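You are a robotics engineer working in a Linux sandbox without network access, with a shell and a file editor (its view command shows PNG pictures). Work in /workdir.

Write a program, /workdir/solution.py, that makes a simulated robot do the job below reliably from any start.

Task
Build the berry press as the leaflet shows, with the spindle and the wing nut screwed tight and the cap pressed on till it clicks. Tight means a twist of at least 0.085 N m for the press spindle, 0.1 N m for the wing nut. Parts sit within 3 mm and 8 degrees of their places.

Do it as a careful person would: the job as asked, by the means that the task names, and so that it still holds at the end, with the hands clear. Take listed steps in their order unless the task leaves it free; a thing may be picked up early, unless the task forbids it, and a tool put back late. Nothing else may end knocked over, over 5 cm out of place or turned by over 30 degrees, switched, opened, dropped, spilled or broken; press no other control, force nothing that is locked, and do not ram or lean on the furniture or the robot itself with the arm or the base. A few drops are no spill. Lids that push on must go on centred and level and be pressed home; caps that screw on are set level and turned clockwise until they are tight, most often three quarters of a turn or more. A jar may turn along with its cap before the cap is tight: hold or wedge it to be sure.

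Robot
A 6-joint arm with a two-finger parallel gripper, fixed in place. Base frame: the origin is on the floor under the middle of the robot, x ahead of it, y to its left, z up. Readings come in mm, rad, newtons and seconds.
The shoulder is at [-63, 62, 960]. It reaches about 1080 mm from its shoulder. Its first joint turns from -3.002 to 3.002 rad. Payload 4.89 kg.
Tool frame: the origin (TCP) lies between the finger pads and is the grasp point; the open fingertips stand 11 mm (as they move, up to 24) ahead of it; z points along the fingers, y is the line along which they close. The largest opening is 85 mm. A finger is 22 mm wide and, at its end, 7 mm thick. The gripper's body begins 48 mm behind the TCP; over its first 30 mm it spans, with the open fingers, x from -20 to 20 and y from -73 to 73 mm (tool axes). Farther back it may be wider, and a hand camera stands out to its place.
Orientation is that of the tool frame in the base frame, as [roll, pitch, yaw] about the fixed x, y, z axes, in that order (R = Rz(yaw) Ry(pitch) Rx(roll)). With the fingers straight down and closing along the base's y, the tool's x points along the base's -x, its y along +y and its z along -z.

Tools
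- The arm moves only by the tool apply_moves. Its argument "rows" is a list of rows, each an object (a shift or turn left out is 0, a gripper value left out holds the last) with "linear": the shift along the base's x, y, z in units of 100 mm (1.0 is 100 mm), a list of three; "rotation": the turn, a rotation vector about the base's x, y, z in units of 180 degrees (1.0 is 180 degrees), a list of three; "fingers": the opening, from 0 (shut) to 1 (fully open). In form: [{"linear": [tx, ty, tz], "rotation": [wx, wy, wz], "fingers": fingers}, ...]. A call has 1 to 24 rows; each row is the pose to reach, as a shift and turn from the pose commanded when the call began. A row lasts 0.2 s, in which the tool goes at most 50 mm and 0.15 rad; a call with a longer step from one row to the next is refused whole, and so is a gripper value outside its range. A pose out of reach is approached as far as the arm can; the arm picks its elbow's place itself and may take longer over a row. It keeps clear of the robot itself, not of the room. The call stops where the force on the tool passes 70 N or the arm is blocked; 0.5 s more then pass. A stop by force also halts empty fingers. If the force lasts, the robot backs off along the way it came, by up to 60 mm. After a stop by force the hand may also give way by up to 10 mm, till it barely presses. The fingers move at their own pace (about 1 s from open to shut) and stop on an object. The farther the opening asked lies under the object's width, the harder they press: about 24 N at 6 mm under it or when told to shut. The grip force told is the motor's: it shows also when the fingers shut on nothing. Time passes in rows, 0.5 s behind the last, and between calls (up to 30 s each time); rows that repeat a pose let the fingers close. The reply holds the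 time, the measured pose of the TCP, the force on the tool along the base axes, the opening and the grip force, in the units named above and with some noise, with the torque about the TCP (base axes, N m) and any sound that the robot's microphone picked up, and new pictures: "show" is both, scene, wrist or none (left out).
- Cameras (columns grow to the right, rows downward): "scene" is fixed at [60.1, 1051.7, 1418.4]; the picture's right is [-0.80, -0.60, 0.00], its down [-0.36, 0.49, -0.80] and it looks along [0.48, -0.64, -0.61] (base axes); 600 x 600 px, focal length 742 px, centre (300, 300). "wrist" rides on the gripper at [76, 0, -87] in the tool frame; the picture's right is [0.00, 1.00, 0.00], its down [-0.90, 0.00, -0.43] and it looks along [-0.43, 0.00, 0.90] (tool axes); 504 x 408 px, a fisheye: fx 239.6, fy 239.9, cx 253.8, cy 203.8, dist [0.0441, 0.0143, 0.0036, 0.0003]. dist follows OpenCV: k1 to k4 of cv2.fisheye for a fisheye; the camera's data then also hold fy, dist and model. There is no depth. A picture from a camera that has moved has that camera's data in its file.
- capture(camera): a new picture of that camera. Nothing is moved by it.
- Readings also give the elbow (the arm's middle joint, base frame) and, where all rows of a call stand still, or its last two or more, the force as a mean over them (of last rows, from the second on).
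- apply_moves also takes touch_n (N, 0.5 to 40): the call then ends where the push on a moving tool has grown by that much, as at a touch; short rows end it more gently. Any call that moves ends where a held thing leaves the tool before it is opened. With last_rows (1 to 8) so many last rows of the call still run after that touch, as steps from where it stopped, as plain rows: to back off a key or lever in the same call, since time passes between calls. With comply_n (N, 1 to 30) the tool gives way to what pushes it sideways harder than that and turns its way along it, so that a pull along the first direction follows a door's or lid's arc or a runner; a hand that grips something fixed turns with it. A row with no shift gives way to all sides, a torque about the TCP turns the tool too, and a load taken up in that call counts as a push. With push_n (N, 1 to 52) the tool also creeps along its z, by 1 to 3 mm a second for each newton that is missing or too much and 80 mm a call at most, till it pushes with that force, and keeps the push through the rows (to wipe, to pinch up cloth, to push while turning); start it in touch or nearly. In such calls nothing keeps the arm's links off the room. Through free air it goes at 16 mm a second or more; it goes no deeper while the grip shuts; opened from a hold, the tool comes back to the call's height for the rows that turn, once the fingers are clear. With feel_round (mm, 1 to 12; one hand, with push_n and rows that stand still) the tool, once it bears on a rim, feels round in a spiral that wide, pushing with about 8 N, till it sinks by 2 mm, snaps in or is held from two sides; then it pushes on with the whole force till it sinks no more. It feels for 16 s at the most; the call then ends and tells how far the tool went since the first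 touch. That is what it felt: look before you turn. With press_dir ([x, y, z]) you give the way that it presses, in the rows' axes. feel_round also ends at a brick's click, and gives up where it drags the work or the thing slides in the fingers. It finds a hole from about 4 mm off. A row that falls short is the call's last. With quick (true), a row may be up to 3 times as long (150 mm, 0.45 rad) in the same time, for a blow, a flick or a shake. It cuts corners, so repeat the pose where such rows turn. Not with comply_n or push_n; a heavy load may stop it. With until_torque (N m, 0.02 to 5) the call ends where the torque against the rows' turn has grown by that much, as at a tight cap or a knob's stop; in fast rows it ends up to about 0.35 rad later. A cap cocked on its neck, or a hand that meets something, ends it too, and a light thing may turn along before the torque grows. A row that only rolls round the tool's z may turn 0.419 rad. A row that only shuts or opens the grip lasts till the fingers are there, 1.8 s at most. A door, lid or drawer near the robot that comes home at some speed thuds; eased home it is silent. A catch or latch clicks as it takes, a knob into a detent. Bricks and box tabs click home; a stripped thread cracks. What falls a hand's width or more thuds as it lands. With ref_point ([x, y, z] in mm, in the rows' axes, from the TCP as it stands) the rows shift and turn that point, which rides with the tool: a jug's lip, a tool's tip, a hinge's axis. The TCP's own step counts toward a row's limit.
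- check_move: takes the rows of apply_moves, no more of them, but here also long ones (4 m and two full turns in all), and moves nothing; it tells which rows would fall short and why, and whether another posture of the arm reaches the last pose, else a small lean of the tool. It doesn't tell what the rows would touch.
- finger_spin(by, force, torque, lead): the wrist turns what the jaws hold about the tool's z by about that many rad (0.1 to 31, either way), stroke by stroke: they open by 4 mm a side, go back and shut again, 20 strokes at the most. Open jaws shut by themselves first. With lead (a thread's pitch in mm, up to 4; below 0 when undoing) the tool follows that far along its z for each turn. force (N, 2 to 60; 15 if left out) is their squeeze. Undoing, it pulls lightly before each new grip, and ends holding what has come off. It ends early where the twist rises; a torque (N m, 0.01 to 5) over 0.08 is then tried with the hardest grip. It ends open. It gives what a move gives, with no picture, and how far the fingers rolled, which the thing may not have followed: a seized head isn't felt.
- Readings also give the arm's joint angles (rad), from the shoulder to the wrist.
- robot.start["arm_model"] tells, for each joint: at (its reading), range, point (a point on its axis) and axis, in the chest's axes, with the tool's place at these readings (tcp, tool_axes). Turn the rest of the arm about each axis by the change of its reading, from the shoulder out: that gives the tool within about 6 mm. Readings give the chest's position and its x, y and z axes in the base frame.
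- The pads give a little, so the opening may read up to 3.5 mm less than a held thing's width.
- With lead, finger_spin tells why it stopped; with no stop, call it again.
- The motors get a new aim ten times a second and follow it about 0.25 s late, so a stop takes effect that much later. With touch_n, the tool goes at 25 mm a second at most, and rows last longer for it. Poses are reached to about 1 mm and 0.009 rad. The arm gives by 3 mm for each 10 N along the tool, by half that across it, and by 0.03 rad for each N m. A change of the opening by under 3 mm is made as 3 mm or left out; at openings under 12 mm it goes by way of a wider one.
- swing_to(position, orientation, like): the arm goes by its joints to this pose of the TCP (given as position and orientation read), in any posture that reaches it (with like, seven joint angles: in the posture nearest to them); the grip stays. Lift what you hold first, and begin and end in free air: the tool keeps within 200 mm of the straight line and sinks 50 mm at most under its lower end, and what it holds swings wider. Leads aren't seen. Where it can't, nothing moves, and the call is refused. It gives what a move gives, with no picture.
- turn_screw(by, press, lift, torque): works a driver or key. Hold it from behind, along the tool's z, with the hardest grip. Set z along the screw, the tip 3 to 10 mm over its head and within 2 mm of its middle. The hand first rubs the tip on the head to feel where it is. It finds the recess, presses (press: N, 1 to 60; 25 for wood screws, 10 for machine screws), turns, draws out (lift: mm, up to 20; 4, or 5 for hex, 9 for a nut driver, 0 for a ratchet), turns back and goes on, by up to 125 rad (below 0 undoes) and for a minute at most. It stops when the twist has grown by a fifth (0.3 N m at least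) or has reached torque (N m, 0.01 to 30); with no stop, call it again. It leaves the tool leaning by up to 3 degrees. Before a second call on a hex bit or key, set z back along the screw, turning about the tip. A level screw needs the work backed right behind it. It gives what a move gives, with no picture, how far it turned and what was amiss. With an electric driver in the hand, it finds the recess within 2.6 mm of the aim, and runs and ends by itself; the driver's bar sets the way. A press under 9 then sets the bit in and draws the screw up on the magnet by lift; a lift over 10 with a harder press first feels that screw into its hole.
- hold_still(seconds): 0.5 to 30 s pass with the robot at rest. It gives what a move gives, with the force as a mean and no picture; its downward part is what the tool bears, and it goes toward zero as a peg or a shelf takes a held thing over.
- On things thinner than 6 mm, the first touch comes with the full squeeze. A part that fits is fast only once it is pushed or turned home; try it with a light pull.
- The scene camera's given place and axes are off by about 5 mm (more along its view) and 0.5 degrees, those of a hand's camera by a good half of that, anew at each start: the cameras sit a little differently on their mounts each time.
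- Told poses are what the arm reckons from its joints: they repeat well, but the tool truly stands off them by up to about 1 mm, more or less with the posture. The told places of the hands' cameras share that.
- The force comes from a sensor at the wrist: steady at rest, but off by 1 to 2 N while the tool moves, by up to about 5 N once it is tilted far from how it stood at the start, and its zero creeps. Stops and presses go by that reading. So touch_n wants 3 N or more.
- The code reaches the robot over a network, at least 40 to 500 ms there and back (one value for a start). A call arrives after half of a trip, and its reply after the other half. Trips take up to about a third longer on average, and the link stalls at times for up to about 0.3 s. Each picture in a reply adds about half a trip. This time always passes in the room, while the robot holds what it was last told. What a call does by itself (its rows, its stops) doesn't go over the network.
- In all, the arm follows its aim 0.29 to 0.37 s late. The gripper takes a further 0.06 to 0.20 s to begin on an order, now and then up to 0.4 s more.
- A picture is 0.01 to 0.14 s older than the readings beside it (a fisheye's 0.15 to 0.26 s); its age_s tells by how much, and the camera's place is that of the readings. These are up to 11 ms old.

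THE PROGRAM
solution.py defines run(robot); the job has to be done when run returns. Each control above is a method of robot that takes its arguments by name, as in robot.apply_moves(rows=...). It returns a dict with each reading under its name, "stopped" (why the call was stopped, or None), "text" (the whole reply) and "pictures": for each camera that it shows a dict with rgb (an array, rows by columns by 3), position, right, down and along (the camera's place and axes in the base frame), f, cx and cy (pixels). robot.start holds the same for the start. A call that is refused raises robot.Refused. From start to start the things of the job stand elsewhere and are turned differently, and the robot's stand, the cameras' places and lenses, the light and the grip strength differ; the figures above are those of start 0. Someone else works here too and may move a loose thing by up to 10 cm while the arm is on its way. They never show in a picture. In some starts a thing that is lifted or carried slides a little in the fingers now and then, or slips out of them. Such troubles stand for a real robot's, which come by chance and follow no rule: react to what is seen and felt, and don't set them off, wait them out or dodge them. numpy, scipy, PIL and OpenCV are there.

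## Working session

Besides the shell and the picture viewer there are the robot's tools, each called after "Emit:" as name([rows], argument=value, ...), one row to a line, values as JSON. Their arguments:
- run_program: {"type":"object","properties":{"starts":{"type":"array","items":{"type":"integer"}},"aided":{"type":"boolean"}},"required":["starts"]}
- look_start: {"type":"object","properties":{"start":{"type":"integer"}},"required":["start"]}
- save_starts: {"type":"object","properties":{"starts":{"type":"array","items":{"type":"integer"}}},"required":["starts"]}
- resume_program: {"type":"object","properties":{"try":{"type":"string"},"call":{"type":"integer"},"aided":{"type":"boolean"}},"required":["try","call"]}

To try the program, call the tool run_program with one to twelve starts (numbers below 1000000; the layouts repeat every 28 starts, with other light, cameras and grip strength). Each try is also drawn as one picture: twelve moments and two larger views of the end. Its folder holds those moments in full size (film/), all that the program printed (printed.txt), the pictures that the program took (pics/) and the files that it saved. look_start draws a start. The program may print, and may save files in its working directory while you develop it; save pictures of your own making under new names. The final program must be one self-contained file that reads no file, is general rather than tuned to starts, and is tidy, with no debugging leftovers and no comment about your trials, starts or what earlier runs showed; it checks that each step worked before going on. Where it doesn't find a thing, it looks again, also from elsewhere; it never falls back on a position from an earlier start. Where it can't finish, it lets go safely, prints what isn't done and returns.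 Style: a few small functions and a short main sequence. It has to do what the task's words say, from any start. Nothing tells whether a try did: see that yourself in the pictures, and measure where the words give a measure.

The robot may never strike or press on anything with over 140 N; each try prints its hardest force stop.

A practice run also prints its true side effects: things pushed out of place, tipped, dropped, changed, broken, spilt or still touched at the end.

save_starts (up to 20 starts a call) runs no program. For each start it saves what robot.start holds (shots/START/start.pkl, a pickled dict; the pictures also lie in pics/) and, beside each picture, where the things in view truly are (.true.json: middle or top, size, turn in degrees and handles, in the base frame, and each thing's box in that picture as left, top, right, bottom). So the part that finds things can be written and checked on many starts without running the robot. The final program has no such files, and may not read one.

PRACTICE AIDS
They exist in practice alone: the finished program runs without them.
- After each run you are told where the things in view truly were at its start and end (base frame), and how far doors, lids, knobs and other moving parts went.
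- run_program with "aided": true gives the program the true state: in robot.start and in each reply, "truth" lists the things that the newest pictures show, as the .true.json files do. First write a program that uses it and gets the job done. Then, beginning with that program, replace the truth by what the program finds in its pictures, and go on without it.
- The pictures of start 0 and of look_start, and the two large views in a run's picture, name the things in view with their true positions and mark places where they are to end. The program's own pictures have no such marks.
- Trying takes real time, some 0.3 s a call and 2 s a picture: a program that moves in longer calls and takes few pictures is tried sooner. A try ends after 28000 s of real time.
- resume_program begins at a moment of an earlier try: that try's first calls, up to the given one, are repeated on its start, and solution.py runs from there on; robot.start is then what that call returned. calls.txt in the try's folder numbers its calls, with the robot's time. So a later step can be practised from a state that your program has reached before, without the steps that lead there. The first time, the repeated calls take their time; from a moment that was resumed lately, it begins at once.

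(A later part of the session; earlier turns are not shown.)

```bash
cd /workdir && cat src/3_vision.py
```

```text
# ---------------------------------------------------------------- seeing

SURE = 0.2      # the score from which a thing counts as found
SEEN = 0.12     # the score from which it counts as seen where it was expected


class View:
    """A wrist picture, with the camera's pose and a map of its edges."""

    def __init__(self, picture, hand, mount):
        self.lens, self.hand, self.mount = picture, hand, mount
        self.told = np.eye(4)
        axes = np.column_stack([picture["right"], picture["down"], picture["along"]])
        self.told[:3, :3], self.told[:3, 3] = Rotation.from_matrix(axes).as_matrix(), picture["position"]
        self.image = cv2.GaussianBlur(picture["rgb"].astype(np.float32), (0, 0), 0.7)
        gx, gy = (cv2.Sobel(self.image, -1, *order, scale=1 / 8) for order in ((1, 0), (0, 1)))
        doubled = (gx * gx - gy * gy).sum(2) + 2j * (gx * gy).sum(2)
        crest = abs(doubled) / (cv2.dilate(abs(doubled), np.ones((3, 3))) + 1)
        doubled *= crest / (abs(doubled) + 80)
        self.edge_map = np.dstack([doubled.real, doubled.imag])

    @property
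    def camera(self):
        return self.told @ self.mount

    def project(self, points, nudge=np.eye(4)):
        q, lens = apply(inv(self.camera @ nudge), points), self.lens
        off_axis = np.hypot(q[..., 0], q[..., 1]) + 1e-9
        angle = np.arctan2(off_axis, q[..., 2])
        scale = angle * np.polyval([*lens["dist"][::-1], 1], angle ** 2) / off_axis
        return q[..., :2] * scale[..., None] * (lens["f"], lens["fy"]) + (lens["cx"], lens["cy"])

    def in_frame(self, pixels):
        size = np.array(self.image.shape[1::-1])
        offset = pixels - size / 2
        return (abs(offset) < size / 2 - 4).all(-1) & (norm(offset, axis=-1) < 0.51 * size[0])

    def visible(self, thing, others=()):
        """The thing's edge samples, in its own frame, that nothing hides; foreshortened edges get fewer."""
        eye = self.camera[:3, 3]
        edges = own_edges(thing.kind, apply(inv(thing.pose), eye))
        points = apply(thing.pose, edges[:, :3])
        rays = points - eye
        lengths = norm(np.cross(edges[:, 3:] @ thing.pose[:3, :3].T, rays), axis=1) / norm(rays, axis=1)
        seen = self.in_frame(self.project(points)) & (np.diff(np.cumsum(lengths).round(), prepend=0) > 0)
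        ray = thing.at - eye
        for other in (self.hand, *others):
            nearest = eye + ray * np.clip((other.at - eye) @ ray / (ray @ ray), 0, 1)
            if norm(other.at - nearest) > other.kind.radius + thing.kind.radius:
                continue
            back = inv(other.pose)
            for solid in other.kind.solids:
                seen[seen] = ~solid.hides(apply(back, points[seen]), apply(back, eye))
        return edges[seen]

    def trace(self, pose, edges):
        """Where the edge samples fall in the picture, and their normals there."""
        pixels = self.project(apply(pose, edges[:, :3]))
        along = self.project(apply(pose, edges[:, :3] + 0.2 * edges[:, 3:])) - pixels
        return pixels, along[:, ::-1] * (-1, 1) / (norm(along, axis=1)[:, None] + 1e-9)

    def best_shift(self, pixels, normals, slide):
        """The shift, of up to slide pixels, that lays an outline best on the picture's edges."""
        pixels, normals = (a[::1 + len(a) // 300] for a in (pixels, normals))
        shifts = np.mgrid[-slide:slide + 1, -slide:slide + 1].reshape(2, -1).T
        support = (sample(self.edge_map, pixels + shifts[:, None]) * doubled_angle(normals)).sum((1, 2))
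        support = cv2.GaussianBlur(support.reshape(2 * slide + 1, -1), (0, 0), 1.0).ravel()
        return shifts[np.argmax(support * (1 - 0.1 * norm(shifts, axis=1) / max(slide, 1)))]

    def snap(self, pose, edges, reach, slide):
        """The picture's edges nearest to the model's: their pixels, normals and weights."""
        pixels, normals = self.trace(pose, edges)
        pixels += self.best_shift(pixels, normals, slide)
        steps = np.arange(-reach - 1, reach + 1.01, 0.25)
        line = pixels[:, None] + normals[:, None] * steps[:, None]
        profile = sum(sample(self.image, line + k * normals[:, None, ::-1] * (1, -1)) for k in (-1, 0, 1)) / 3
        slope = norm(profile[:, 4:] - profile[:, :-4], axis=2)
        before, here, after, steps = slope[:, :-2], slope[:, 1:-1], slope[:, 2:], steps[3:-3]
        peaks = np.sqrt(here) * (here >= before) * (here > after)
        pick = np.arange(len(edges)), np.argmax(peaks * np.exp(-(steps / reach) ** 2), 1)
        fine = (before - after)[pick] / np.minimum((before + after - 2 * here)[pick], -1e-6) / 8
        weights = (peaks[pick] / 4.5).clip(0, 1) ** 2 * 100 / (len(edges) + 30)
        return pixels + normals * (steps[pick[1]] + fine.clip(-0.25, 0.25))[:, None], normals, weights

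    def shown(self, pose, edges):
        """For each edge sample, how well the picture shows an edge that runs the same way (-1 to 1), and that way."""
        pixels, normals = self.trace(pose, edges)
        ways = doubled_angle(normals)
        return (sample(self.edge_map, pixels[None])[0] * ways).sum(1), ways

    def support(self, pose, edges):
        """How many of the samples the picture shows; what lines of one direction alone give doesn't count."""
        shown, ways = self.shown(pose, edges)
        return shown.sum() - norm((shown - shown.mean()) @ ways)


def sample(image, pixels):
    return cv2.remap(image, pixels.astype(np.float32), None, cv2.INTER_CUBIC)


def doubled_angle(v):
    return np.stack([v[..., 0] ** 2 - v[..., 1] ** 2, 2 * v[..., 0] * v[..., 1]], -1) / ((v ** 2).sum(-1) + 1e-9)[..., None]


def own_edges(kind, eye):
    edges = np.vstack([solid.edges(eye) for solid in kind.solids])
    for solid in kind.solids:
        edges = edges[~solid.hides(edges[:, :3], eye)]
    return edges


def sightings(views, thing, others):
    return [(view, edges) for view in views if len(edges := view.visible(thing, others))]


def rated(views, thing, others=()):
    """The thing, scored by how much of its outline the pictures show."""
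    seen = sightings(views, thing, others)
    shown = sum(view.support(thing.pose, edges) for view, edges in seen)
    return Thing(thing.kind, thing.pose, shown / (sum(len(edges) for _, edges in seen) + 5))


def best(things):
    return max(things, key=lambda thing: thing.score)


def nudged(pose, step):
    """The pose shifted by step[:3] and turned by step[3:6] hundredths of a radian, in the base's axes."""
    return frame(pose[:3, 3] + step[:3], step[3:6] / 100) @ shifted(pose, -pose[:3, 3])


def fit(views, thing, freedom, others=(), slide=6, mount_freedom=0.0):
    """The thing at the pose that fits the pictures best. freedom: how far each of nudged's steps may go."""
    spread = np.r_[freedom, np.zeros(6) + mount_freedom].astype(float)
    x, free, mount = np.zeros(12), np.flatnonzero(spread), views[0].mount
    for reach, slide in ((1, slide), (3, slide // 2), (2.5, 0), (2, 0), (1.5, 0)):
        pose = nudged(thing.pose, x)
        seen = sightings(views, Thing(thing.kind, pose), others)
        if not seen:
            return Thing(thing.kind, thing.pose, 0.0)
        found = [view.snap(pose, edges, reach, slide) for view, edges in seen]
        weights = np.concatenate([weight for _, _, weight in found])

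        def misses(step):
            at, nudge = nudged(thing.pose, x + step), frame(step[6:9], step[9:] / 100)
            return np.concatenate([((view.project(apply(at, edges[:, :3]), nudge) - pixels) * normals).sum(1)
                                   for (view, edges), (pixels, normals, _) in zip(seen, found)])

        miss = misses(np.zeros(12))
        slopes = np.column_stack([misses(0.1 * np.eye(12)[k]) - miss for k in free]) / 0.1
        prior, step = 1 / spread[free] ** 2, np.zeros(12)
        for tolerance in np.geomspace(reach + slide, reach / 3, 10):
            trust = slopes.T * weights / (1 + ((miss + slopes @ step[free]) / tolerance) ** 2)
            step[free] = -np.linalg.solve(trust @ slopes + np.diag(prior), trust @ miss + prior * x[free])
        x += step
        if np.any(mount_freedom):
            mount[:] = mount @ frame(step[6:9], step[9:] / 100)
    return rated(views, Thing(thing.kind, nudged(thing.pose, x)), others)


class Sweep:
    """The edges that some pictures show in level slices of a region, for sliding a part's outline over."""
    CELL = 2.0

    def __init__(self, views, low, high):
        self.views, self.slices = views, {}
        lines = [a + self.CELL * np.arange((b - a) // (4 * self.CELL) * 4) for a, b in zip(low, high)]
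        self.grid = np.dstack(np.meshgrid(*lines, indexing="ij"))

    def slice(self, z):
        z = self.CELL * round(z / self.CELL)
        if z not in self.slices:
            size = self.grid.shape[1::-1]
            points = np.pad(cv2.resize(self.grid, None, fx=0.25, fy=0.25), ((0, 0), (0, 0), (0, 1)), constant_values=z)
            total, weights = 0, 0.15
            for view in self.views:
                pixels, ray = view.project(points), view.camera[:3, 3] - points
                weight = view.in_frame(pixels) * (pixels[..., 1] < 232) * (ray[..., 2] / norm(ray, axis=2)).clip(0) ** 4
                flat = sample(view.image, cv2.resize(pixels, size))
                gx, gy = (cv2.Sobel(flat, -1, *order, scale=1 / 8) for order in ((0, 1), (1, 0)))
                doubled = np.dstack([(gx * gx - gy * gy).sum(2), 2 * (gx * gy).sum(2)])
                weight = cv2.resize(weight.astype(np.float32), size)[..., None]
                total, weights = total + weight * doubled / (norm(doubled, axis=2)[..., None] + 100), weights + weight
            self.slices[z] = total / weights
        return self.slices[z]

    def scores(self, kind, pose):
        """How well the outline from above fits, with the pose shifted to each cell."""
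        edges = own_edges(kind, 1e4 * pose[2, :3])
        edges = edges[abs(edges[:, 3:] @ pose[2, :3]) < 0.8]
        points = apply(pose, edges[:, :3])
        edges, points = (a[::1 + len(a) // 100] for a in (edges, points))
        votes = -doubled_angle((edges[:, 3:] @ pose[:3, :3].T)[:, :2]).astype(np.float32)
        total = np.zeros(self.grid.shape[:2], np.float32)
        for point, vote in zip(points, votes):
            i, j = np.round(point[:2] / self.CELL).astype(int)
            cut = self.slice(point[2])[max(i, 0):len(total) + min(i, 0), max(j, 0):total.shape[1] + min(j, 0)]
            total[max(-i, 0):, max(-j, 0):][:len(cut), :cut.shape[1]] += cut[..., 0] * vote[0] + cut[..., 1] * vote[1]
        return total / len(points)

    def candidates(self, kind, poses, count, others=()):
        scores = np.array([self.scores(kind, pose) for pose in poses])
        top = scores.max(0)
        peaks = sorted(map(tuple, np.argwhere(top == cv2.dilate(top, np.ones((9, 9))))), key=lambda cell: -top[cell])
        things = (Thing(kind, shifted(poses[scores[:, i, j].argmax()], (*self.grid[i, j], 0)), top[i, j]) for i, j in peaks)
        return list(islice((thing for thing in things if not any(overlap(thing, other) for other in others)), count))


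def fit_pan(views, guess, others=(), mount_freedom=0.0):
    """The pan near the guess: first its place, then the least turn that suits its sockets."""
    outline = Kind("rings", PAN.solids[:2]) if guess.kind is PAN else guess.kind
    pose = fit(views, Thing(outline, guess.pose), (9, 9, 0.3, 0, 0, 0), others, 14, mount_freedom).pose
    turns = np.radians(np.arange(-18, 18, 1.5))
    turned = best(rated(views[:3], Thing(guess.kind, pose @ spin(turn)), others) for turn in turns)
    return fit(views, turned, (2, 2, 0.3, 0, 0, 3), others, 0, mount_freedom)


def calibrate(views, guess):
    """The empty pan's pose, its spout included; the camera's mount, which the views share, is corrected with it."""
    mount, trials = views[0].mount, []
    for ahead in range(-15, 16, 5):
        mount[:] = frame((0, 0, ahead))
        trials.append((fit_pan(views, guess, (), (3, 3, 3, 0.6, 0.6, 0.6)), mount.copy()))
    pan, mount[:] = max(trials, key=lambda trial: trial[0].score)
    spout = best(rated(views, Thing(Kind("spout", SPOUT), pan.pose @ spin(k * PI / 5))) for k in range(10))
    return Thing(PAN, spout.pose, pan.score)


def nearest_views(views, thing, count=3):
    def distance(view):
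        pixel = view.project(thing.at + 20 * UP)
        return norm(view.camera[:3, 3] - thing.at) + 1e3 * (not view.in_frame(pixel) or pixel[1] > 235)
    return sorted(views, key=distance)[:count]


@lru_cache
def in_holder(kind):
    return Kind(kind.name, kind.solids + [kind.holder], kind.period) if kind.holder else kind


def resting(kind, heading, tilt, top, roll=0):
    """The pose in which a part rests on a level top."""
    pose = spin(heading) @ frame(turn=(0, tilt, 0)) @ spin(roll)
    return raised(pose, top - Thing(kind, pose).bottom)


def resting_poses(kind, tilt=0):
    """Poses that stand for all the ways in which a part may rest at this tilt, whichever end is which."""
    headings = np.arange(0, PI if tilt else kind.period or 0.1, PI / 24 if kind.period else PI / 12)
    tops = [BOARD_TOP] if kind.holder or kind.name == PAN.name else [TABLE_TOP + 5] if tilt else [TABLE_TOP, BOARD_TOP]
    rolls = (0, PI / 2) if tilt and kind.period else (0,)
    leaning = [spin(turn) @ frame((0, 0, TABLE_TOP + 6), (lean, 0, 0)) for lean in kind.leans for turn in np.arange(8) * PI / 4]
    return [resting(kind, heading, tilt, top, roll) for top, heading, roll in product(tops, headings, rolls)] + leaning


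def moved_to(thing, pose):
    """The thing at this pose, but with its middle where it was."""
    return Thing(thing.kind, shifted(pose, thing.middle - Thing(thing.kind, pose).middle))


def settled(thing):
    """The thing resting flat on the table or the board."""
    level = moved_to(thing, resting(thing.kind, thing.heading, thing.tilt, 0))
    return Thing(thing.kind, raised(level.pose, min(TABLE_TOP - level.bottom, BOARD_TOP - level.bottom, key=abs)))


def end_for_end(thing):
    return Thing(thing.kind, thing.pose @ frame(thing.kind.height * UP, (PI, 0, 0)), thing.score)


def tell_ends(views, cap):
    """The cap with its ends the right way round: the open one has a dark middle."""
    def facing(view, way):
        ray = way.at - view.camera[:3, 3]
        return ray @ way.pose[:3, 2] / norm(ray)

    view, way = max(product(views, (cap, end_for_end(cap))), key=lambda pair: facing(*pair))
    middle, face = (np.median(sample(view.image, view.project(apply(way.pose, np.insert(ring(radius), 2, 0, 1)))[None]))
                    for radius in (2, 7.5))
    return way if middle < 0.75 * face else end_for_end(way)


def fit_resting(views, guess, others, close=False):
    """The part near the guess: flat on the table or the board, unless it fits clearly better tilted."""
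    kind, level, slide = guess.kind, frame(guess.at, guess.heading * UP), 8 if close else 3

    def fit_flat(start, slide=slide):
        return fit(views, start, (5, 5, 0.3, 0, 0, 8 * start.has_heading), others, slide)

    def fit_free(start):
        return fit(views, start, (5, 5, 4, 12, 12, 8 * start.has_heading), others, slide)

    if guess.bottom > BOARD_TOP + 15:
        return fit_free(guess)
    if kind.holder and not guess.lies:
        level[2, 3] = BOARD_TOP
        found = fit_flat(Thing(in_holder(kind), level))
        leans = (-0.28, -0.14, 0.14, 0.28) if close and found.score < SURE else ()
        found = best([found] + [fit_free(Thing(kind, level @ frame(turn=(0, lean, 0)))) for lean in leans])
        return Thing(kind, found.pose, found.score)
    if kind is CAP:
        ways = resting_poses(kind)[:1] + resting_poses(kind, PI / 2)[::2]
        guess = best(fit_flat(settled(moved_to(guess, way))) for way in ways)
    leaning = [Thing(kind, level @ spin(k * PI / 2) @ frame((0, 0, TABLE_TOP + 6 - level[2, 3]), (lean, 0, 0)))
               for lean in kind.leans for k in range(4)]
    free = best(map(fit_free, [guess] + leaning))
    if len(kind.rests) > 1:
        free = best([free, fit_free(end_for_end(free))])
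    flat = fit_flat(settled(free), 2)
    found = flat if flat.score > 0.85 * free.score else free
    return tell_ends(views, found) if kind is CAP else found
```

```bash
cd /workdir && cat src/4_arm.py src/5_bench.py
```

```text
# ---------------------------------------------------------------- the arm

DOWN = frame(turn=(0, PI, 0))
SHOULDER = np.array([60.0, 0.0, 960.0])     # on the first joint's axis


class Trouble(Exception):
    """A step did not work out, but may be tried again."""


class Stuck(Exception):
    """The job can't go on."""


def tool(at, yaw, lean=(0, 0, 0)):
    return frame(at, lean) @ spin(yaw) @ DOWN


def bearing(point):
    """The way that the arm faces when its wrist is over this point."""
    x, y = point[:2] - SHOULDER[:2]
    return np.arctan2(y, x) - np.arcsin(min(133.3 / np.hypot(x, y), 1))


def wrist_of(pose):
    """The wrist's pose for a pose of the tool: x along its middle joint's axis, y along its first's."""
    centre = pose[:3, 3] - 242 * pose[:3, 2]
    level = frame(centre, bearing(centre) * UP)
    return level @ frame(turn=(0, np.arctan2(-level[:3, 0] @ pose[:3, 2], -pose[2, 2]), 0))


def strain(pose):
    """A cost under 4 for poses that the arm reaches with ease, rising steeply toward its limits."""
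    wrist = wrist_of(pose)
    stretch = norm(apply(wrist, (-99.7, -133.3, 0)) - SHOULDER)
    roll = abs(np.arctan2(wrist[:3, 0] @ pose[:3, 1], -wrist[:3, 0] @ pose[:3, 0]))
    return max(stretch - 793, 175 - stretch, 0) ** 2 + 2e3 * max(roll - 2.6, 0) + roll


def between(start, goal, step=45, turn=0.135):
    """Evenly spaced poses up to the goal; the hand rolls the way that its last joint allows."""
    ends = []
    for pose in (start, goal):
        facing = bearing(pose[:3, 3])
        ends.append(np.r_[pose[:3, 3], facing + wrap(yaw_of(pose @ DOWN) - facing), lean_of(-pose[:3, 2])])
    change = ends[1] - ends[0]
    count = int(np.ceil(max(norm(change[:3]) / step, norm(change[3:]) / turn, 1)))
    return [tool(q[:3], q[3], q[4:]) for q in np.linspace(*ends, count + 1)[1:]]


def viewpoint(point, offset):
    """A pose from which the point lies at this offset in the tool's axes, leaning outward if it is far."""
    poses = [tool(point, bearing(point)) @ frame(turn=(0, -lean, 0)) @ frame(-np.array(offset))
             for lean in np.arange(0, 0.8, 0.1)]
    return min(poses, key=lambda pose: strain(pose) + 50 * (1 + pose[2, 2]))


class Arm:
    """The robot, moved by poses in the base frame."""

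    def __init__(self, robot):
        self.robot, self.mount, self.clicked = robot, np.eye(4), False
        self.read(robot.start)
        self.aim = self.pose

    def read(self, reply):
        self.reply, self.opening = reply, reply["opening"]
        self.pose = frame(reply["position"], Rotation.from_euler("xyz", reply["orientation"]).as_rotvec())
        self.clicked |= any(sound in str(reply.get("heard")) for sound in ("snap", "click"))

    def call(self, control, **arguments):
        """Runs a control that moves the tool as it sees fit."""
        self.read(getattr(self.robot, control)(**arguments))
        self.aim = self.pose

    def follow(self, path, opening=None, **options):
        """Runs along the poses; tells whether it came to their end."""
        fingers = {} if opening is None else {"fingers": min(opening, 85) / 85}
        for first in range(0, len(path), 24):
            poses = path[first:first + 24]
            rows = [dict(linear=list((pose[:3, 3] - self.aim[:3, 3]) / 100),
                         rotation=list(turn_of(pose @ inv(self.aim)) / PI), **fingers) for pose in poses]
            self.call("apply_moves", rows=rows, **options)
            miss = inv(poses[-1]) @ self.pose
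            shift, turn = norm(miss[:3, 3]), norm(turn_of(miss))
            if self.reply["stopped"]:
                return False
            if shift < 1.5 and turn < 0.02:
                self.aim = poses[-1] @ frame(miss[:3, 3] / 2, turn_of(miss) / 2)
            elif first + 24 < len(path) and (shift > 30 or turn > 0.1):
                return False
        return True

    def move(self, goal, opening=None, step=45, turn=0.135, **options):
        return self.follow(between(self.aim, goal, step, turn) + [goal], opening, **options)

    def feel_to(self, goal):
        """Moves gently till the goal or a touch; tells how far above the goal it is then."""
        self.move(goal, step=3.5, touch_n=4)
        return self.pose[2, 3] - goal[2, 3]

    def press(self, force, **options):
        self.call("apply_moves", rows=[{}] * 8, push_n=force, **options)

    def set_fingers(self, opening):
        self.follow([self.aim], opening)

    def view(self):
        picture = self.robot.capture(camera="wrist")["pictures"]["wrist"]
        return View(picture, Thing(gripper(round(self.opening)), self.pose), self.mount)


# ---------------------------------------------------------------- the bench

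WORK_AREA = (200, -100), (790, 1000)
SURVEYS = ([(400, y) for y in range(850, 0, -160)] + [(560, y) for y in range(110, 800, 160)],
           [(600, y) for y in range(830, 0, -160)] + [(360, y) for y in range(110, 950, 160)])
SLACK = 14      # how much wider than a part the fingers open


@dataclass(eq=False)
class Load(Thing):
    """The part in the hand, with its pose in the tool's frame."""
    width: float = 0.0
    taken_at: np.ndarray = None     # the tool's pose when it was taken


def on_board(pose):
    return frame((*pose[:2, 3], BOARD_TOP), yaw_of(pose) * UP)


class Bench:
    """What is known of the things on the bench, and the ways to move and look among them."""

    def __init__(self, robot):
        self.arm = Arm(robot)
        self.board = self.leaflet = self.load = None
        self.pan = None     # with all that has been built into it
        self.loose = []
        self.holders = []   # the parts with holders, as they stood at first
        self.tried = []     # the tool's poses for the grips so far

    def things(self, but=None):
        return [thing for thing in [self.pan] + self.loose if thing not in (None, but)]

    def build_in(self, part, seat):
        self.loose.remove(part)
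        self.pan.kind = Kind(PAN.name, self.pan.kind.solids + [solid.placed(seat) for solid in part.kind.solids], PAN.period)

    def carried(self, pose):
        return [Thing(self.load.kind, pose @ self.load.pose)] if self.load else []

    def unload(self, pose):
        """Counts the part in the hand as loose again, to be looked for where this pose of the tool puts it."""
        self.loose += self.carried(pose)
        self.load = None

    def gaps(self, pose, opening, enough, but=None):
        """The room between the hand, with its load, and each thing."""
        hand = [Thing(gripper(round(opening)), pose), Thing(CAMERA, pose), Thing(WRIST, wrist_of(pose))] + self.carried(pose)
        around = filter(None, [TABLE, self.board, self.leaflet] + self.things(but))
        return np.array([min(gap(part, thing, enough) for part in hand) for thing in around])

    def free_place(self, part):
        """A place on the board, near the part, with room round it."""
        places = apply(self.board.pose, [(x, y, 10) for x in range(-100, 51, 25) for y in range(-325, 326, 25)])
        taken = np.vstack([thing.points for thing in self.things(but=part) + self.holders])
        return min(places, key=lambda place: norm(place - part.at) - 9 * min(norm(taken - place, axis=1).min(), 90))

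    def standing_places(self, part):
        """Poses at which a part can be stood: the nearest empty holders if it needs one, else a free place."""
        empty = [holder.pose for holder in self.holders if holder.kind is part.kind
                 and not any(overlap(holder, thing) for thing in self.things(but=part))]
        return sorted(empty, key=lambda pose: norm(pose[:3, 3] - SHOULDER))[:3] or [frame(self.free_place(part))]

    def is_sunk(self, thing):
        """Whether a fit has put a thing into the table or the board."""
        foot = (*thing.middle[:2], thing.bottom + 3)
        return any(top.kind.solids[0].distance(apply(inv(top.pose), [foot])) < -2 for top in (TABLE, self.board))

    def headroom(self, pose, opening, room):
        """How far the hand has to go up from this pose to have that much room."""
        return next((lift for lift in range(0, 200, 10) if self.gaps(raised(pose, lift), opening, room).min() >= room), 200)

    def rise(self):
        arm = self.arm
        arm.move(raised(arm.aim, self.headroom(arm.aim, arm.opening, 15)), step=20)

    def travel(self, goal, opening=None):
        """Goes to the goal over whatever stands in the way. A load is carried low and gently."""
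        arm = self.arm
        path = [arm.aim] + between(arm.aim, goal, 40, 0.4)
        if self.load:
            path[1:-1] = [raised(pose, min(arm.aim[2, 3], goal[2, 3]) - pose[2, 3]) for pose in path[1:-1]]
        heights = np.array([pose[2, 3] for pose in path])
        for k, pose in enumerate(path[1:-1], 1):
            if lift := self.headroom(pose, max(opening or 0, arm.opening), 18):
                heights[k - 1:k + 2] = heights[k - 1:k + 2].clip(pose[2, 3] + lift)
        heights = np.minimum(np.maximum.accumulate(heights), np.maximum.accumulate(heights[::-1])[::-1])
        path = [raised(pose, height - pose[2, 3]) for pose, height in zip(path, heights)]
        corners = [arm.aim, path[0]] + path + [path[-1], goal]
        rows = [pose for start, end in zip(corners, corners[1:]) for pose in between(start, end, 20 if self.load else 45)]
        arrived = arm.follow(rows, opening)
        self.check_load()
        if not arrived or norm(arm.pose[:3, 3] - goal[:3, 3]) > 8:
            raise Trouble(f"the arm stopped on its way ({arm.reply['stopped']})")

    def check_load(self):
        if self.load and self.arm.opening < self.load.width - 5:
            self.unload(self.load.taken_at)
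            raise Trouble(f"the {self.loose[-1].kind.name} slipped out of the fingers")

    def back_off(self):
        """After a mishap: lets go of what isn't being carried, and gets clear."""
        if not self.load:
            self.arm.set_fingers(self.arm.opening + SLACK)
        self.rise()

    def view_from(self, pose):
        self.travel(raised(pose, self.headroom(pose, 85, 25)), None if self.load else 85)
        return self.arm.view()

    def close_views(self, thing):
        points = thing.points
        middle, height = (points.min(0) + points.max(0)) / 2, np.ptp(points[:, 2])
        poses = [viewpoint(middle, (20, side, 65 + height / 2)) for side in (-45, 45)]
        return [self.view_from(pose) for pose in sorted(poses, key=lambda pose: norm(pose[:3, 3] - self.arm.aim[:3, 3]))]

    def survey(self, places):
        return [self.view_from(viewpoint(np.array([x, y, BOARD_TOP]), (35, 0, 215))) for x, y in places]

    def find_pan(self, sweep):
        """Looks at the pan from all round, which also tells how the camera sits on its mount."""
        guess = sweep.candidates(PAN, resting_poses(PAN), 1, [self.leaflet])[0]
        stations = (40, 155, 2.4, 0), (20, 165, 0.8, 0), (-15, 155, 0, 0.5), (60, 155, -0.8, 0), (0, 155, -2.4, 0)
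        poses = [frame(guess.at, (bearing(guess.at) + yaw) * UP) @ frame((ahead, 0, height), (0, -lean, 0)) @ DOWN
                 for ahead, height, yaw, lean in stations]
        pan = calibrate([self.view_from(pose) for pose in poses], guess)
        return pan if pan.score > SURE else None

    def find_board(self, sweep):
        poses = [frame((0, 0, TABLE_TOP), turn * UP) for turn in np.radians(np.arange(-5, 5.1, 0.5))]
        self.board = best(fit(sweep.views, guess, (3, 3, 0, 0, 0, 1), (), 2) for guess in sweep.candidates(BOARD, poses, 6))
        self.leaflet = Thing(LEAFLET, self.board.pose @ frame((273, 0, 0)))

    def search(self, sweep, wanted, but=None):
        """The likeliest places for so many parts of each wanted kind, clear of the board and the other things."""
        others = [self.leaflet] + [thing for thing in self.things(but) if thing.score > SEEN]
        ways = [(kind, tilt) for kind in wanted for tilt in kind.rests if tilt < PI and (but or not (tilt and kind.holder))]
        guesses = [Thing(kind, guess.pose) for kind, tilt in ways for guess in sweep.candidates(
            kind if tilt else in_holder(kind), resting_poses(kind, tilt), 3 * wanted[kind] + 4, others)]
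        fits = [fit_resting(nearest_views(sweep.views, guess), guess, others) for guess in guesses]
        found, missing = [], dict(wanted)
        for thing in sorted(fits, key=lambda thing: -thing.score):
            if missing[thing.kind] and not self.is_sunk(thing) and not any(overlap(thing, other) for other in others + found):
                found.append(thing)
                missing[thing.kind] -= 1
        return found

    def take_stock(self):
        """Finds the board, the pan and the parts; looks a second time, from elsewhere, if any is in doubt."""
        views = []
        for places in SURVEYS:
            views += self.survey(places)
            if not self.pan:
                sweep = Sweep(views, *WORK_AREA)
                self.find_board(sweep)
                self.pan = self.find_pan(sweep)
            sweep, self.loose = Sweep(views, *WORK_AREA), []
            self.find_board(sweep)
            for wanted in KIT:
                self.loose += self.search(sweep, wanted)
            self.holders = [Thing(part.kind, part.pose) for part in self.loose if part.kind.holder]
            if self.pan and sum(part.score > SURE for part in self.loose) == sum(sum(wanted.values()) for wanted in KIT):
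                return
        if not self.pan:
            raise Stuck("the pan was not found")

    def measure(self, thing, guess):
        """Measures a thing from close by, if two pictures in a row show it near the guess."""
        views = self.close_views(guess)
        others = self.things(but=thing) + self.carried(self.arm.pose)
        found = fit_pan(views, guess, others) if thing is self.pan else fit_resting(views, guess, others, close=True)
        if found.score < SURE or self.is_sunk(found) or min(rated([view], found, others).score for view in views) < 0.45 * found.score:
            return False
        thing.pose, thing.score = found.pose, found.score
        return True

    def locate(self, thing):
        """Measures where a thing is now; if it isn't there, looks round the place and then everywhere."""
        if thing.score > 0 and self.measure(thing, thing):
            return
        middle = thing.at[:2]
        nearby = middle + [(-60, -70), (40, 0), (-60, 70), (0, 90)], (middle - 150, middle + 150)
        for places, area in (nearby, *((places, WORK_AREA) for places in SURVEYS)):
            for guess in self.search(Sweep(self.survey(places), *area), {thing.kind: 3}, thing):
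                if thing is self.pan:
                    guess.pose = shifted(thing.pose, (guess.at - thing.at) * (1, 1, 0))
                if guess.score > SEEN and self.measure(thing, guess):
                    return
        thing.score = 0
        raise Trouble(f"the {thing.kind.name} was not found")

    def has_stayed(self, thing, view):
        """Whether a new picture shows the thing where it was measured."""
        others = self.things(but=thing) + self.carried(self.arm.pose)
        found = fit([view], thing, (3, 3, 0, 0, 0, 4 * thing.has_heading), others, 6)
        sight = thing.middle - view.camera[:3, 3]
        return found.score > SEEN and norm(np.cross(found.points - thing.points, sight), axis=1).max() < 3 * norm(sight)
```

```bash
cd /workdir && cat src/6_build.py
```

```text
# ---------------------------------------------------------------- picking and placing

SPINDLE_TWIST, NUT_TWIST = 0.12, 0.18       # N m, with a margin over what the task asks


@dataclass
class Grip:
    """The tool's poses that take a part and set it down, and the width between the fingers."""
    here: np.ndarray
    there: np.ndarray
    width: float
    cost: float


def crowding(bench, part, pose, width):
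    """A cost for how near the open hand comes to other things than the part."""
    gaps = bench.gaps(pose, width + SLACK, 10, part)
    return 0.5 * ((10 - gaps) ** 2).sum() + 500 * (0.8 - gaps).clip(0).sum()


def is_awkward(bench, part, grip):
    poses = grip.here, raised(grip.there, 10)
    return grip.cost + strain(grip.here) + sum(crowding(bench, part, pose, grip.width) for pose in poses) > AWKWARD


def easiest_way(seat, period, in_hand):
    """Of the turns at which a part fits its seat, the one that the arm reaches best."""
    ways = [seat @ spin(turn) for turn in np.arange(0, 2 * PI, period or PI / 6)]
    return min(ways, key=lambda way: strain(raised(way @ inv(in_hand), 60)))


def grips_for_seats(part, seats, leans=None):
    """Ways to take an upright part to any of the seats."""
    for hold, seat in product(part.kind.holds, seats):
        for yaw, lean in product(hold.yaws, hold.leans if leans is None else leans):
            tips = frame(hold.tips + 11 * abs(np.sin(lean)) * UP, yaw * UP) @ frame(turn=(0, lean, 0))
            grip = tips @ frame(fingertips(hold.width) * UP) @ DOWN
            there = easiest_way(seat, part.kind.period, inv(grip)) @ grip
            yield Grip(part.pose @ grip, there, hold.width, hold.cost + 60 * abs(lean))


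def grip_that_turns(part, tips, lean, place, turn, width, cost):
    """A grip with the fingertips at a pose, leaning along its x, that sets the part down turned back by so much."""
    tips = raised(tips, max(part.bottom + 1.5 + 11 * abs(np.sin(lean)) - tips[2, 3], 0))
    here = tips @ frame(turn=(0, lean, 0)) @ frame(fingertips(width) * UP) @ DOWN
    turned = frame(turn=(0, -turn, 0)) @ inv(tips)
    after = Thing(part.kind, turned @ part.pose)
    there = place @ shifted(turned, (*-after.middle[:2], -after.bottom)) @ here
    return [Grip(here @ spin(roll), there @ spin(roll), width, cost + 20 * (lean * np.cos(roll) > 0.6)) for roll in (0, PI)]


def level_hold(part):
    """The hold on a fallen part at which the fingers close level."""
    return min(part.kind.holds, key=lambda hold: round(abs((part.pose @ spin(hold.yaws[0]))[2, 1])))


def grips_for_turning(part, places):
    """Ways to turn a fallen part toward upright, leaning one way to take it and the other to set it down.
    The wing nut can't turn far enough for that: it is set on a wing, past its balance."""
    kind, hold = part.kind, level_hold(part)
    turn = min(part.slant - kind.rests[kind.rests.index(part.tilt) - 1], 2.0)
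    for yaw, lean in product([0] if part.lies else hold.yaws, (0.7, 0.87)):
        tips = frame(apply(part.pose, kind.waist * UP), (part.heading + yaw) * UP)
        for place in (place @ spin(way) for place in places for way in (hold.yaws if kind.holder else ANY_YAW)):
            yield from grip_that_turns(part, tips, lean, place, turn, hold.width, norm(turn_of(inv(place) @ tips)))


def grips_for_laying(bench, part):
    """Ways to lay a fallen part on a free place, pointing so that the hand can come at it to turn it."""
    def effort(place):
        hand = place @ frame(20 * UP, (0, 0.8, 0)) @ frame(30 * UP) @ DOWN @ spin(PI)
        return strain(hand) + crowding(bench, part, hand, width)

    free, width = bench.free_place(part), level_hold(part).width
    place = min((frame(free, yaw * UP) for yaw in ANY_YAW), key=effort)
    for across, lean in product((0, PI / 2) if part.lies else (0,), np.arange(-0.6, 0.7, 0.3)):
        tips = frame(part.middle - 5 * UP, (part.heading + across) * UP)
        yield from grip_that_turns(part, tips, lean, place @ spin(across), 0,
                                   part.kind.height if across else width, 60 * abs(lean))


def choose_grip(bench, part, grips):
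    """The grip with most room and ease at both ends of its way, preferring one that has not been tried."""
    lift, least, choice = np.ptp(part.points[:, 2]) + 20, np.inf, None
    costs = [(grip.cost + sum(map(strain, (grip.here, raised(grip.here, lift), raised(grip.there, 60)))), grip) for grip in grips]
    for cost, grip in sorted(costs, key=lambda pair: pair[0]):
        if cost < least:
            cost += sum(crowding(bench, part, pose, grip.width) for pose in (grip.here, grip.there))
            cost += 40 * sum(apart(gripper(0), grip.here, tried) < 15 for tried in bench.tried)
            least, choice = (cost, grip) if cost < least else (least, choice)
    return choice


def pick(bench, part, grip):
    arm, name, width = bench.arm, part.kind.name, grip.width
    bench.tried.append(grip.here)
    above = grip.here @ frame((apply(inv(grip.here), part.points)[:, 2].min() - fingertips(width) - 12) * UP)
    bench.travel(above, width + SLACK)
    if not bench.has_stayed(part, arm.view()):
        raise Trouble(f"the {name} has moved")
    short = arm.feel_to(grip.here)
    if arm.reply["stopped"]:
        arm.move(raised(arm.pose, 1.5))
    if short < 3:
        arm.set_fingers(0)
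    if short >= 3 or abs(arm.opening - width) > 3:
        part.score = 0
        raise Trouble(f"the fingers missed the {name}")
    in_hand = frame((inv(arm.pose) @ grip.here)[:3, 3] * (1, 0, 1)) @ inv(grip.here) @ part.pose
    if not part.has_heading:
        in_hand = in_hand @ spin(np.arctan2(-in_hand[1, 0], in_hand[1, 1]))
    bench.loose.remove(part)
    bench.load = Load(part.kind, in_hand, width=width, taken_at=arm.pose)
    arm.move(raised(grip.here, 20), step=10)
    bench.check_load()


def lower(bench, goal, near_enough=5):
    """Lowers the held part to the goal; where it catches, pushes gently and then feels round for the way in."""
    arm, goal = bench.arm, goal.copy()
    for feel in ({}, {"feel_round": 4}, {}, {"feel_round": 6}):
        short = arm.feel_to(raised(goal, -3)) - 3
        bench.check_load()
        if short > 2.5:
            arm.press(10, press_dir=[0, 0, -1], **feel)
            goal[:2, 3], short = arm.pose[:2, 3], arm.pose[2, 3] - goal[2, 3]
        if short < near_enough:
            return bench.check_load()
    raise Trouble(f"the {bench.load.kind.name} did not go in")


def release(bench, width):
    bench.unload(bench.arm.pose)
    bench.arm.set_fingers(width + SLACK)
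    bench.rise()


def set_down(bench, pose):
    bench.travel(raised(pose, 25))
    lower(bench, pose)
    release(bench, bench.load.width)


def fetch(bench, kind, seat):
    """Takes a part: of those that stand, the farthest. One that has fallen over or is awkward to take
    is first stood on a better place."""
    for _ in range(8):
        parts = [part for part in bench.loose if part.kind is kind]
        if not parts:
            raise Stuck(f"no {kind.name} was found")
        part = max(parts, key=lambda part: (part.score > 0, not part.tilt, norm(part.at - SHOULDER)))
        bench.locate(part)
        if not part.tilt:
            grip = choose_grip(bench, part, grips_for_seats(part, [bench.pan.pose @ seat]))
            if not is_awkward(bench, part, grip):
                return pick(bench, part, grip)
            grip = choose_grip(bench, part, grips_for_seats(part, bench.standing_places(part), np.arange(-0.6, 0.7, 0.15)))
        elif any(other.score > 0 and not other.tilt for other in parts):
            continue
        else:
            grip = choose_grip(bench, part, grips_for_turning(part, bench.standing_places(part)))
            if is_awkward(bench, part, grip):
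                grip = choose_grip(bench, part, grips_for_laying(bench, part))
        pick(bench, part, grip)
        set_down(bench, grip.there)
    raise Stuck(f"the {kind.name} could not be stood up")


def line_up(bench, seat, period):
    """Brings the held part over its seat, sure that the pan is still there; gives the tool's pose that sets it in."""
    for _ in range(4):
        way = easiest_way(bench.pan.pose @ seat, period, bench.load.pose)
        goal, lift = way @ inv(bench.load.pose), bench.pan.points[:, 2].max() + 14 - way[2, 3]
        bench.travel(raised(goal, lift))
        if bench.has_stayed(bench.pan, bench.arm.view()):
            bench.arm.move(raised(goal, lift - 4))
            return goal
        bench.locate(bench.pan)
    raise Trouble("the pan keeps moving")


def sits_at(bench, part, seat):
    """Looks whether a part that was let go sits at its seat."""
    expected = Thing(part.kind, bench.pan.pose @ seat)
    views, others = bench.close_views(expected), bench.things(but=part)
    if part.kind is NUT:    # its wings may point any way
        expected = best(rated(views, Thing(NUT, expected.pose @ spin(turn)), others) for turn in np.arange(0, PI, 0.05))
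    found = fit(views, expected, (1, 1, 5, 2, 2, 8 * part.has_heading), others, 6)
    part.pose, miss = found.pose if found.score > SEEN else on_board(found.pose), inv(expected.pose) @ found.pose
    return found.score > SEEN and norm(miss[:3, 3]) < 3 and norm(turn_of(miss)) < 0.13


# ---------------------------------------------------------------- the steps of the leaflet

def set_on(bench, seat, near_enough=8):
    lower(bench, line_up(bench, seat, bench.load.kind.period), near_enough)
    release(bench, bench.load.width)


def slide_on(bench, seat):
    """For the plate, whose last few millimetres the palm can't follow past the spindle."""
    set_on(bench, raised(seat, 10))


def start_thread(bench, seat):
    """Sets the held part on its thread and gives it half a turn, till a light pull shows that it has caught."""
    arm, pan, load = bench.arm, bench.pan, bench.load
    for aside in (0, 0), (1.5, 0), (-1.5, 0), (0, 1.5), (0, -1.5):
        wound_up = bearing(pan.at) + PI / 2 - yaw_of(pan.pose) + yaw_of(DOWN @ load.pose)
        lower(bench, line_up(bench, seat @ frame((*aside, 0), wound_up * UP), 2 * PI))
        arm.follow(between(arm.aim, arm.aim @ load.pose @ spin(PI) @ inv(load.pose)), push_n=5)
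        came_off = arm.move(raised(arm.pose, 10), step=1.2, touch_n=max(arm.reply["wrist_force"][2], 0) + 6)
        bench.check_load()
        if not came_off:
            return bench.unload(arm.pose)
    raise Trouble(f"the {load.kind.name} did not catch its thread")


def screw_spindle(bench, seat):
    arm, width = bench.arm, bench.load.width
    start_thread(bench, raised(seat, 6.5))
    for _ in range(6):
        arm.call("finger_spin", by=15, force=15, torque=SPINDLE_TWIST, lead=1.0)
        if "torque" in str(arm.reply["stopped"]):
            return release(bench, width)
        if arm.opening < width - 5:
            break
    raise Stuck("the spindle did not come tight")


def turn_till_tight(arm, goal):
    """Rolls the hand on to the goal; tells whether the nut came tight on the way."""
    at_rest = arm.reply["torque"][2]
    if arm.move(goal, turn=0.39, until_torque=NUT_TWIST):
        return False
    for _ in range(12):     # a fast turn springs back after its stop, so the rest goes in small steps
        arm.follow([arm.aim @ spin(0.1)] * 2)
        if arm.reply["torque"][2] - at_rest > NUT_TWIST:
            return True
    return False


def screw_nut(bench, seat):
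    """Half a turn at a time, lifting the open fingers over the wings to go back."""
    arm, load, pan = bench.arm, bench.load, bench.pan
    start_thread(bench, raised(seat, 9.4))
    half_turn = pan.pose @ spin(PI) @ inv(pan.pose)
    home = tool(apply(pan.pose @ seat, [0, 0, 2 + fingertips(load.width)]), bearing(pan.at) + PI / 2)
    for stroke in range(1, 20):
        grip = raised(home, max(9.4 - 0.75 * stroke, 0.75))
        arm.set_fingers(load.width + SLACK)
        arm.move(raised(half_turn @ grip, 30))
        arm.move(raised(grip, 30), turn=0.39)
        arm.move(grip)
        arm.set_fingers(0)
        if turn_till_tight(arm, raised(half_turn @ grip, -0.75)):
            return release(bench, load.width)
    raise Stuck("the wing nut did not come tight")


def press_cap(bench, seat):
    """Sets the cap on the spindle's tip, then presses it with the shut fingertips till it clicks."""
    arm = bench.arm
    arm.clicked = False
    set_on(bench, raised(seat, 2), 5)
    top = tool(apply(bench.pan.pose @ seat, [0, 0, 18.5 + fingertips(0)]), bearing(bench.pan.at))
    arm.move(raised(top, 20))
    arm.set_fingers(0)
    arm.feel_to(raised(top, -2))
    for force in (15, 30, 42, 52):
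        if force <= 30 or not arm.clicked:
            arm.press(force)
    arm.move(raised(arm.pose, 60))
    if not arm.clicked:
        raise Stuck("the cap did not click")


def leaflet_steps():
    """Each part, its seat in the pan's frame and how it is fitted. Every other stave goes in first, to leave room."""
    sockets = [spin(k * PI / 5) @ frame((48.35, 0, 24)) for k in (0, 2, 4, 6, 8, 1, 3, 5, 7, 9)]
    stack = [(HOOP, 78, 0, set_on), (SPINDLE, 23, 0, screw_spindle), (PLATE, 34, 0, slide_on),
             (BLOCK, 100, 0, set_on), (BLOCK, 114, PI / 2, set_on), (WASHER, 128, 0, set_on),
             (NUT, 136, 0, screw_nut), (CAP, 153, 0, press_cap)]
    return ([(STAVE, seat, set_on) for seat in sockets]
            + [(kind, frame(height * UP, yaw * UP), action) for kind, height, yaw, action in stack])


def install(bench, kind, seat, action):
    """Fetches a part and fits it; after a mishap, tries again with a new grip."""
    for _ in range(8):
        try:
            if bench.load:
                set_down(bench, bench.load.taken_at)
                bench.locate(bench.pan)
            fetch(bench, kind, seat)
            action(bench, seat)
            if sits_at(bench, bench.loose[-1], seat):
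                return bench.build_in(bench.loose[-1], seat)
            raise (Trouble if action in (set_on, slide_on) else Stuck)(f"the {kind.name} is not at its seat")
        except Trouble as trouble:
            print(f"Trying again: {trouble}.")
            bench.back_off()
    raise Stuck(f"the {kind.name} could not be fitted")


def let_go(bench):
    """Sets down what the hand still holds: where it was taken, or else right under the hand."""
    try:
        bench.back_off()
        if bench.load:
            set_down(bench, bench.load.taken_at)
    except (Trouble, bench.arm.robot.Refused):
        if bench.load:
            bench.arm.feel_to(raised(bench.arm.pose, -200))
            release(bench, bench.load.width)


def run(robot):
    bench, steps = Bench(robot), leaflet_steps()
    try:
        bench.take_stock()
        while steps:
            install(bench, *steps[0])
            steps.pop(0)
        print("The press is built.")
    except (Trouble, Stuck, robot.Refused) as reason:
        print(f"Stopped: {reason}. Not done: {', '.join(kind.name for kind, _, _ in steps)}.")
        let_go(bench)
```

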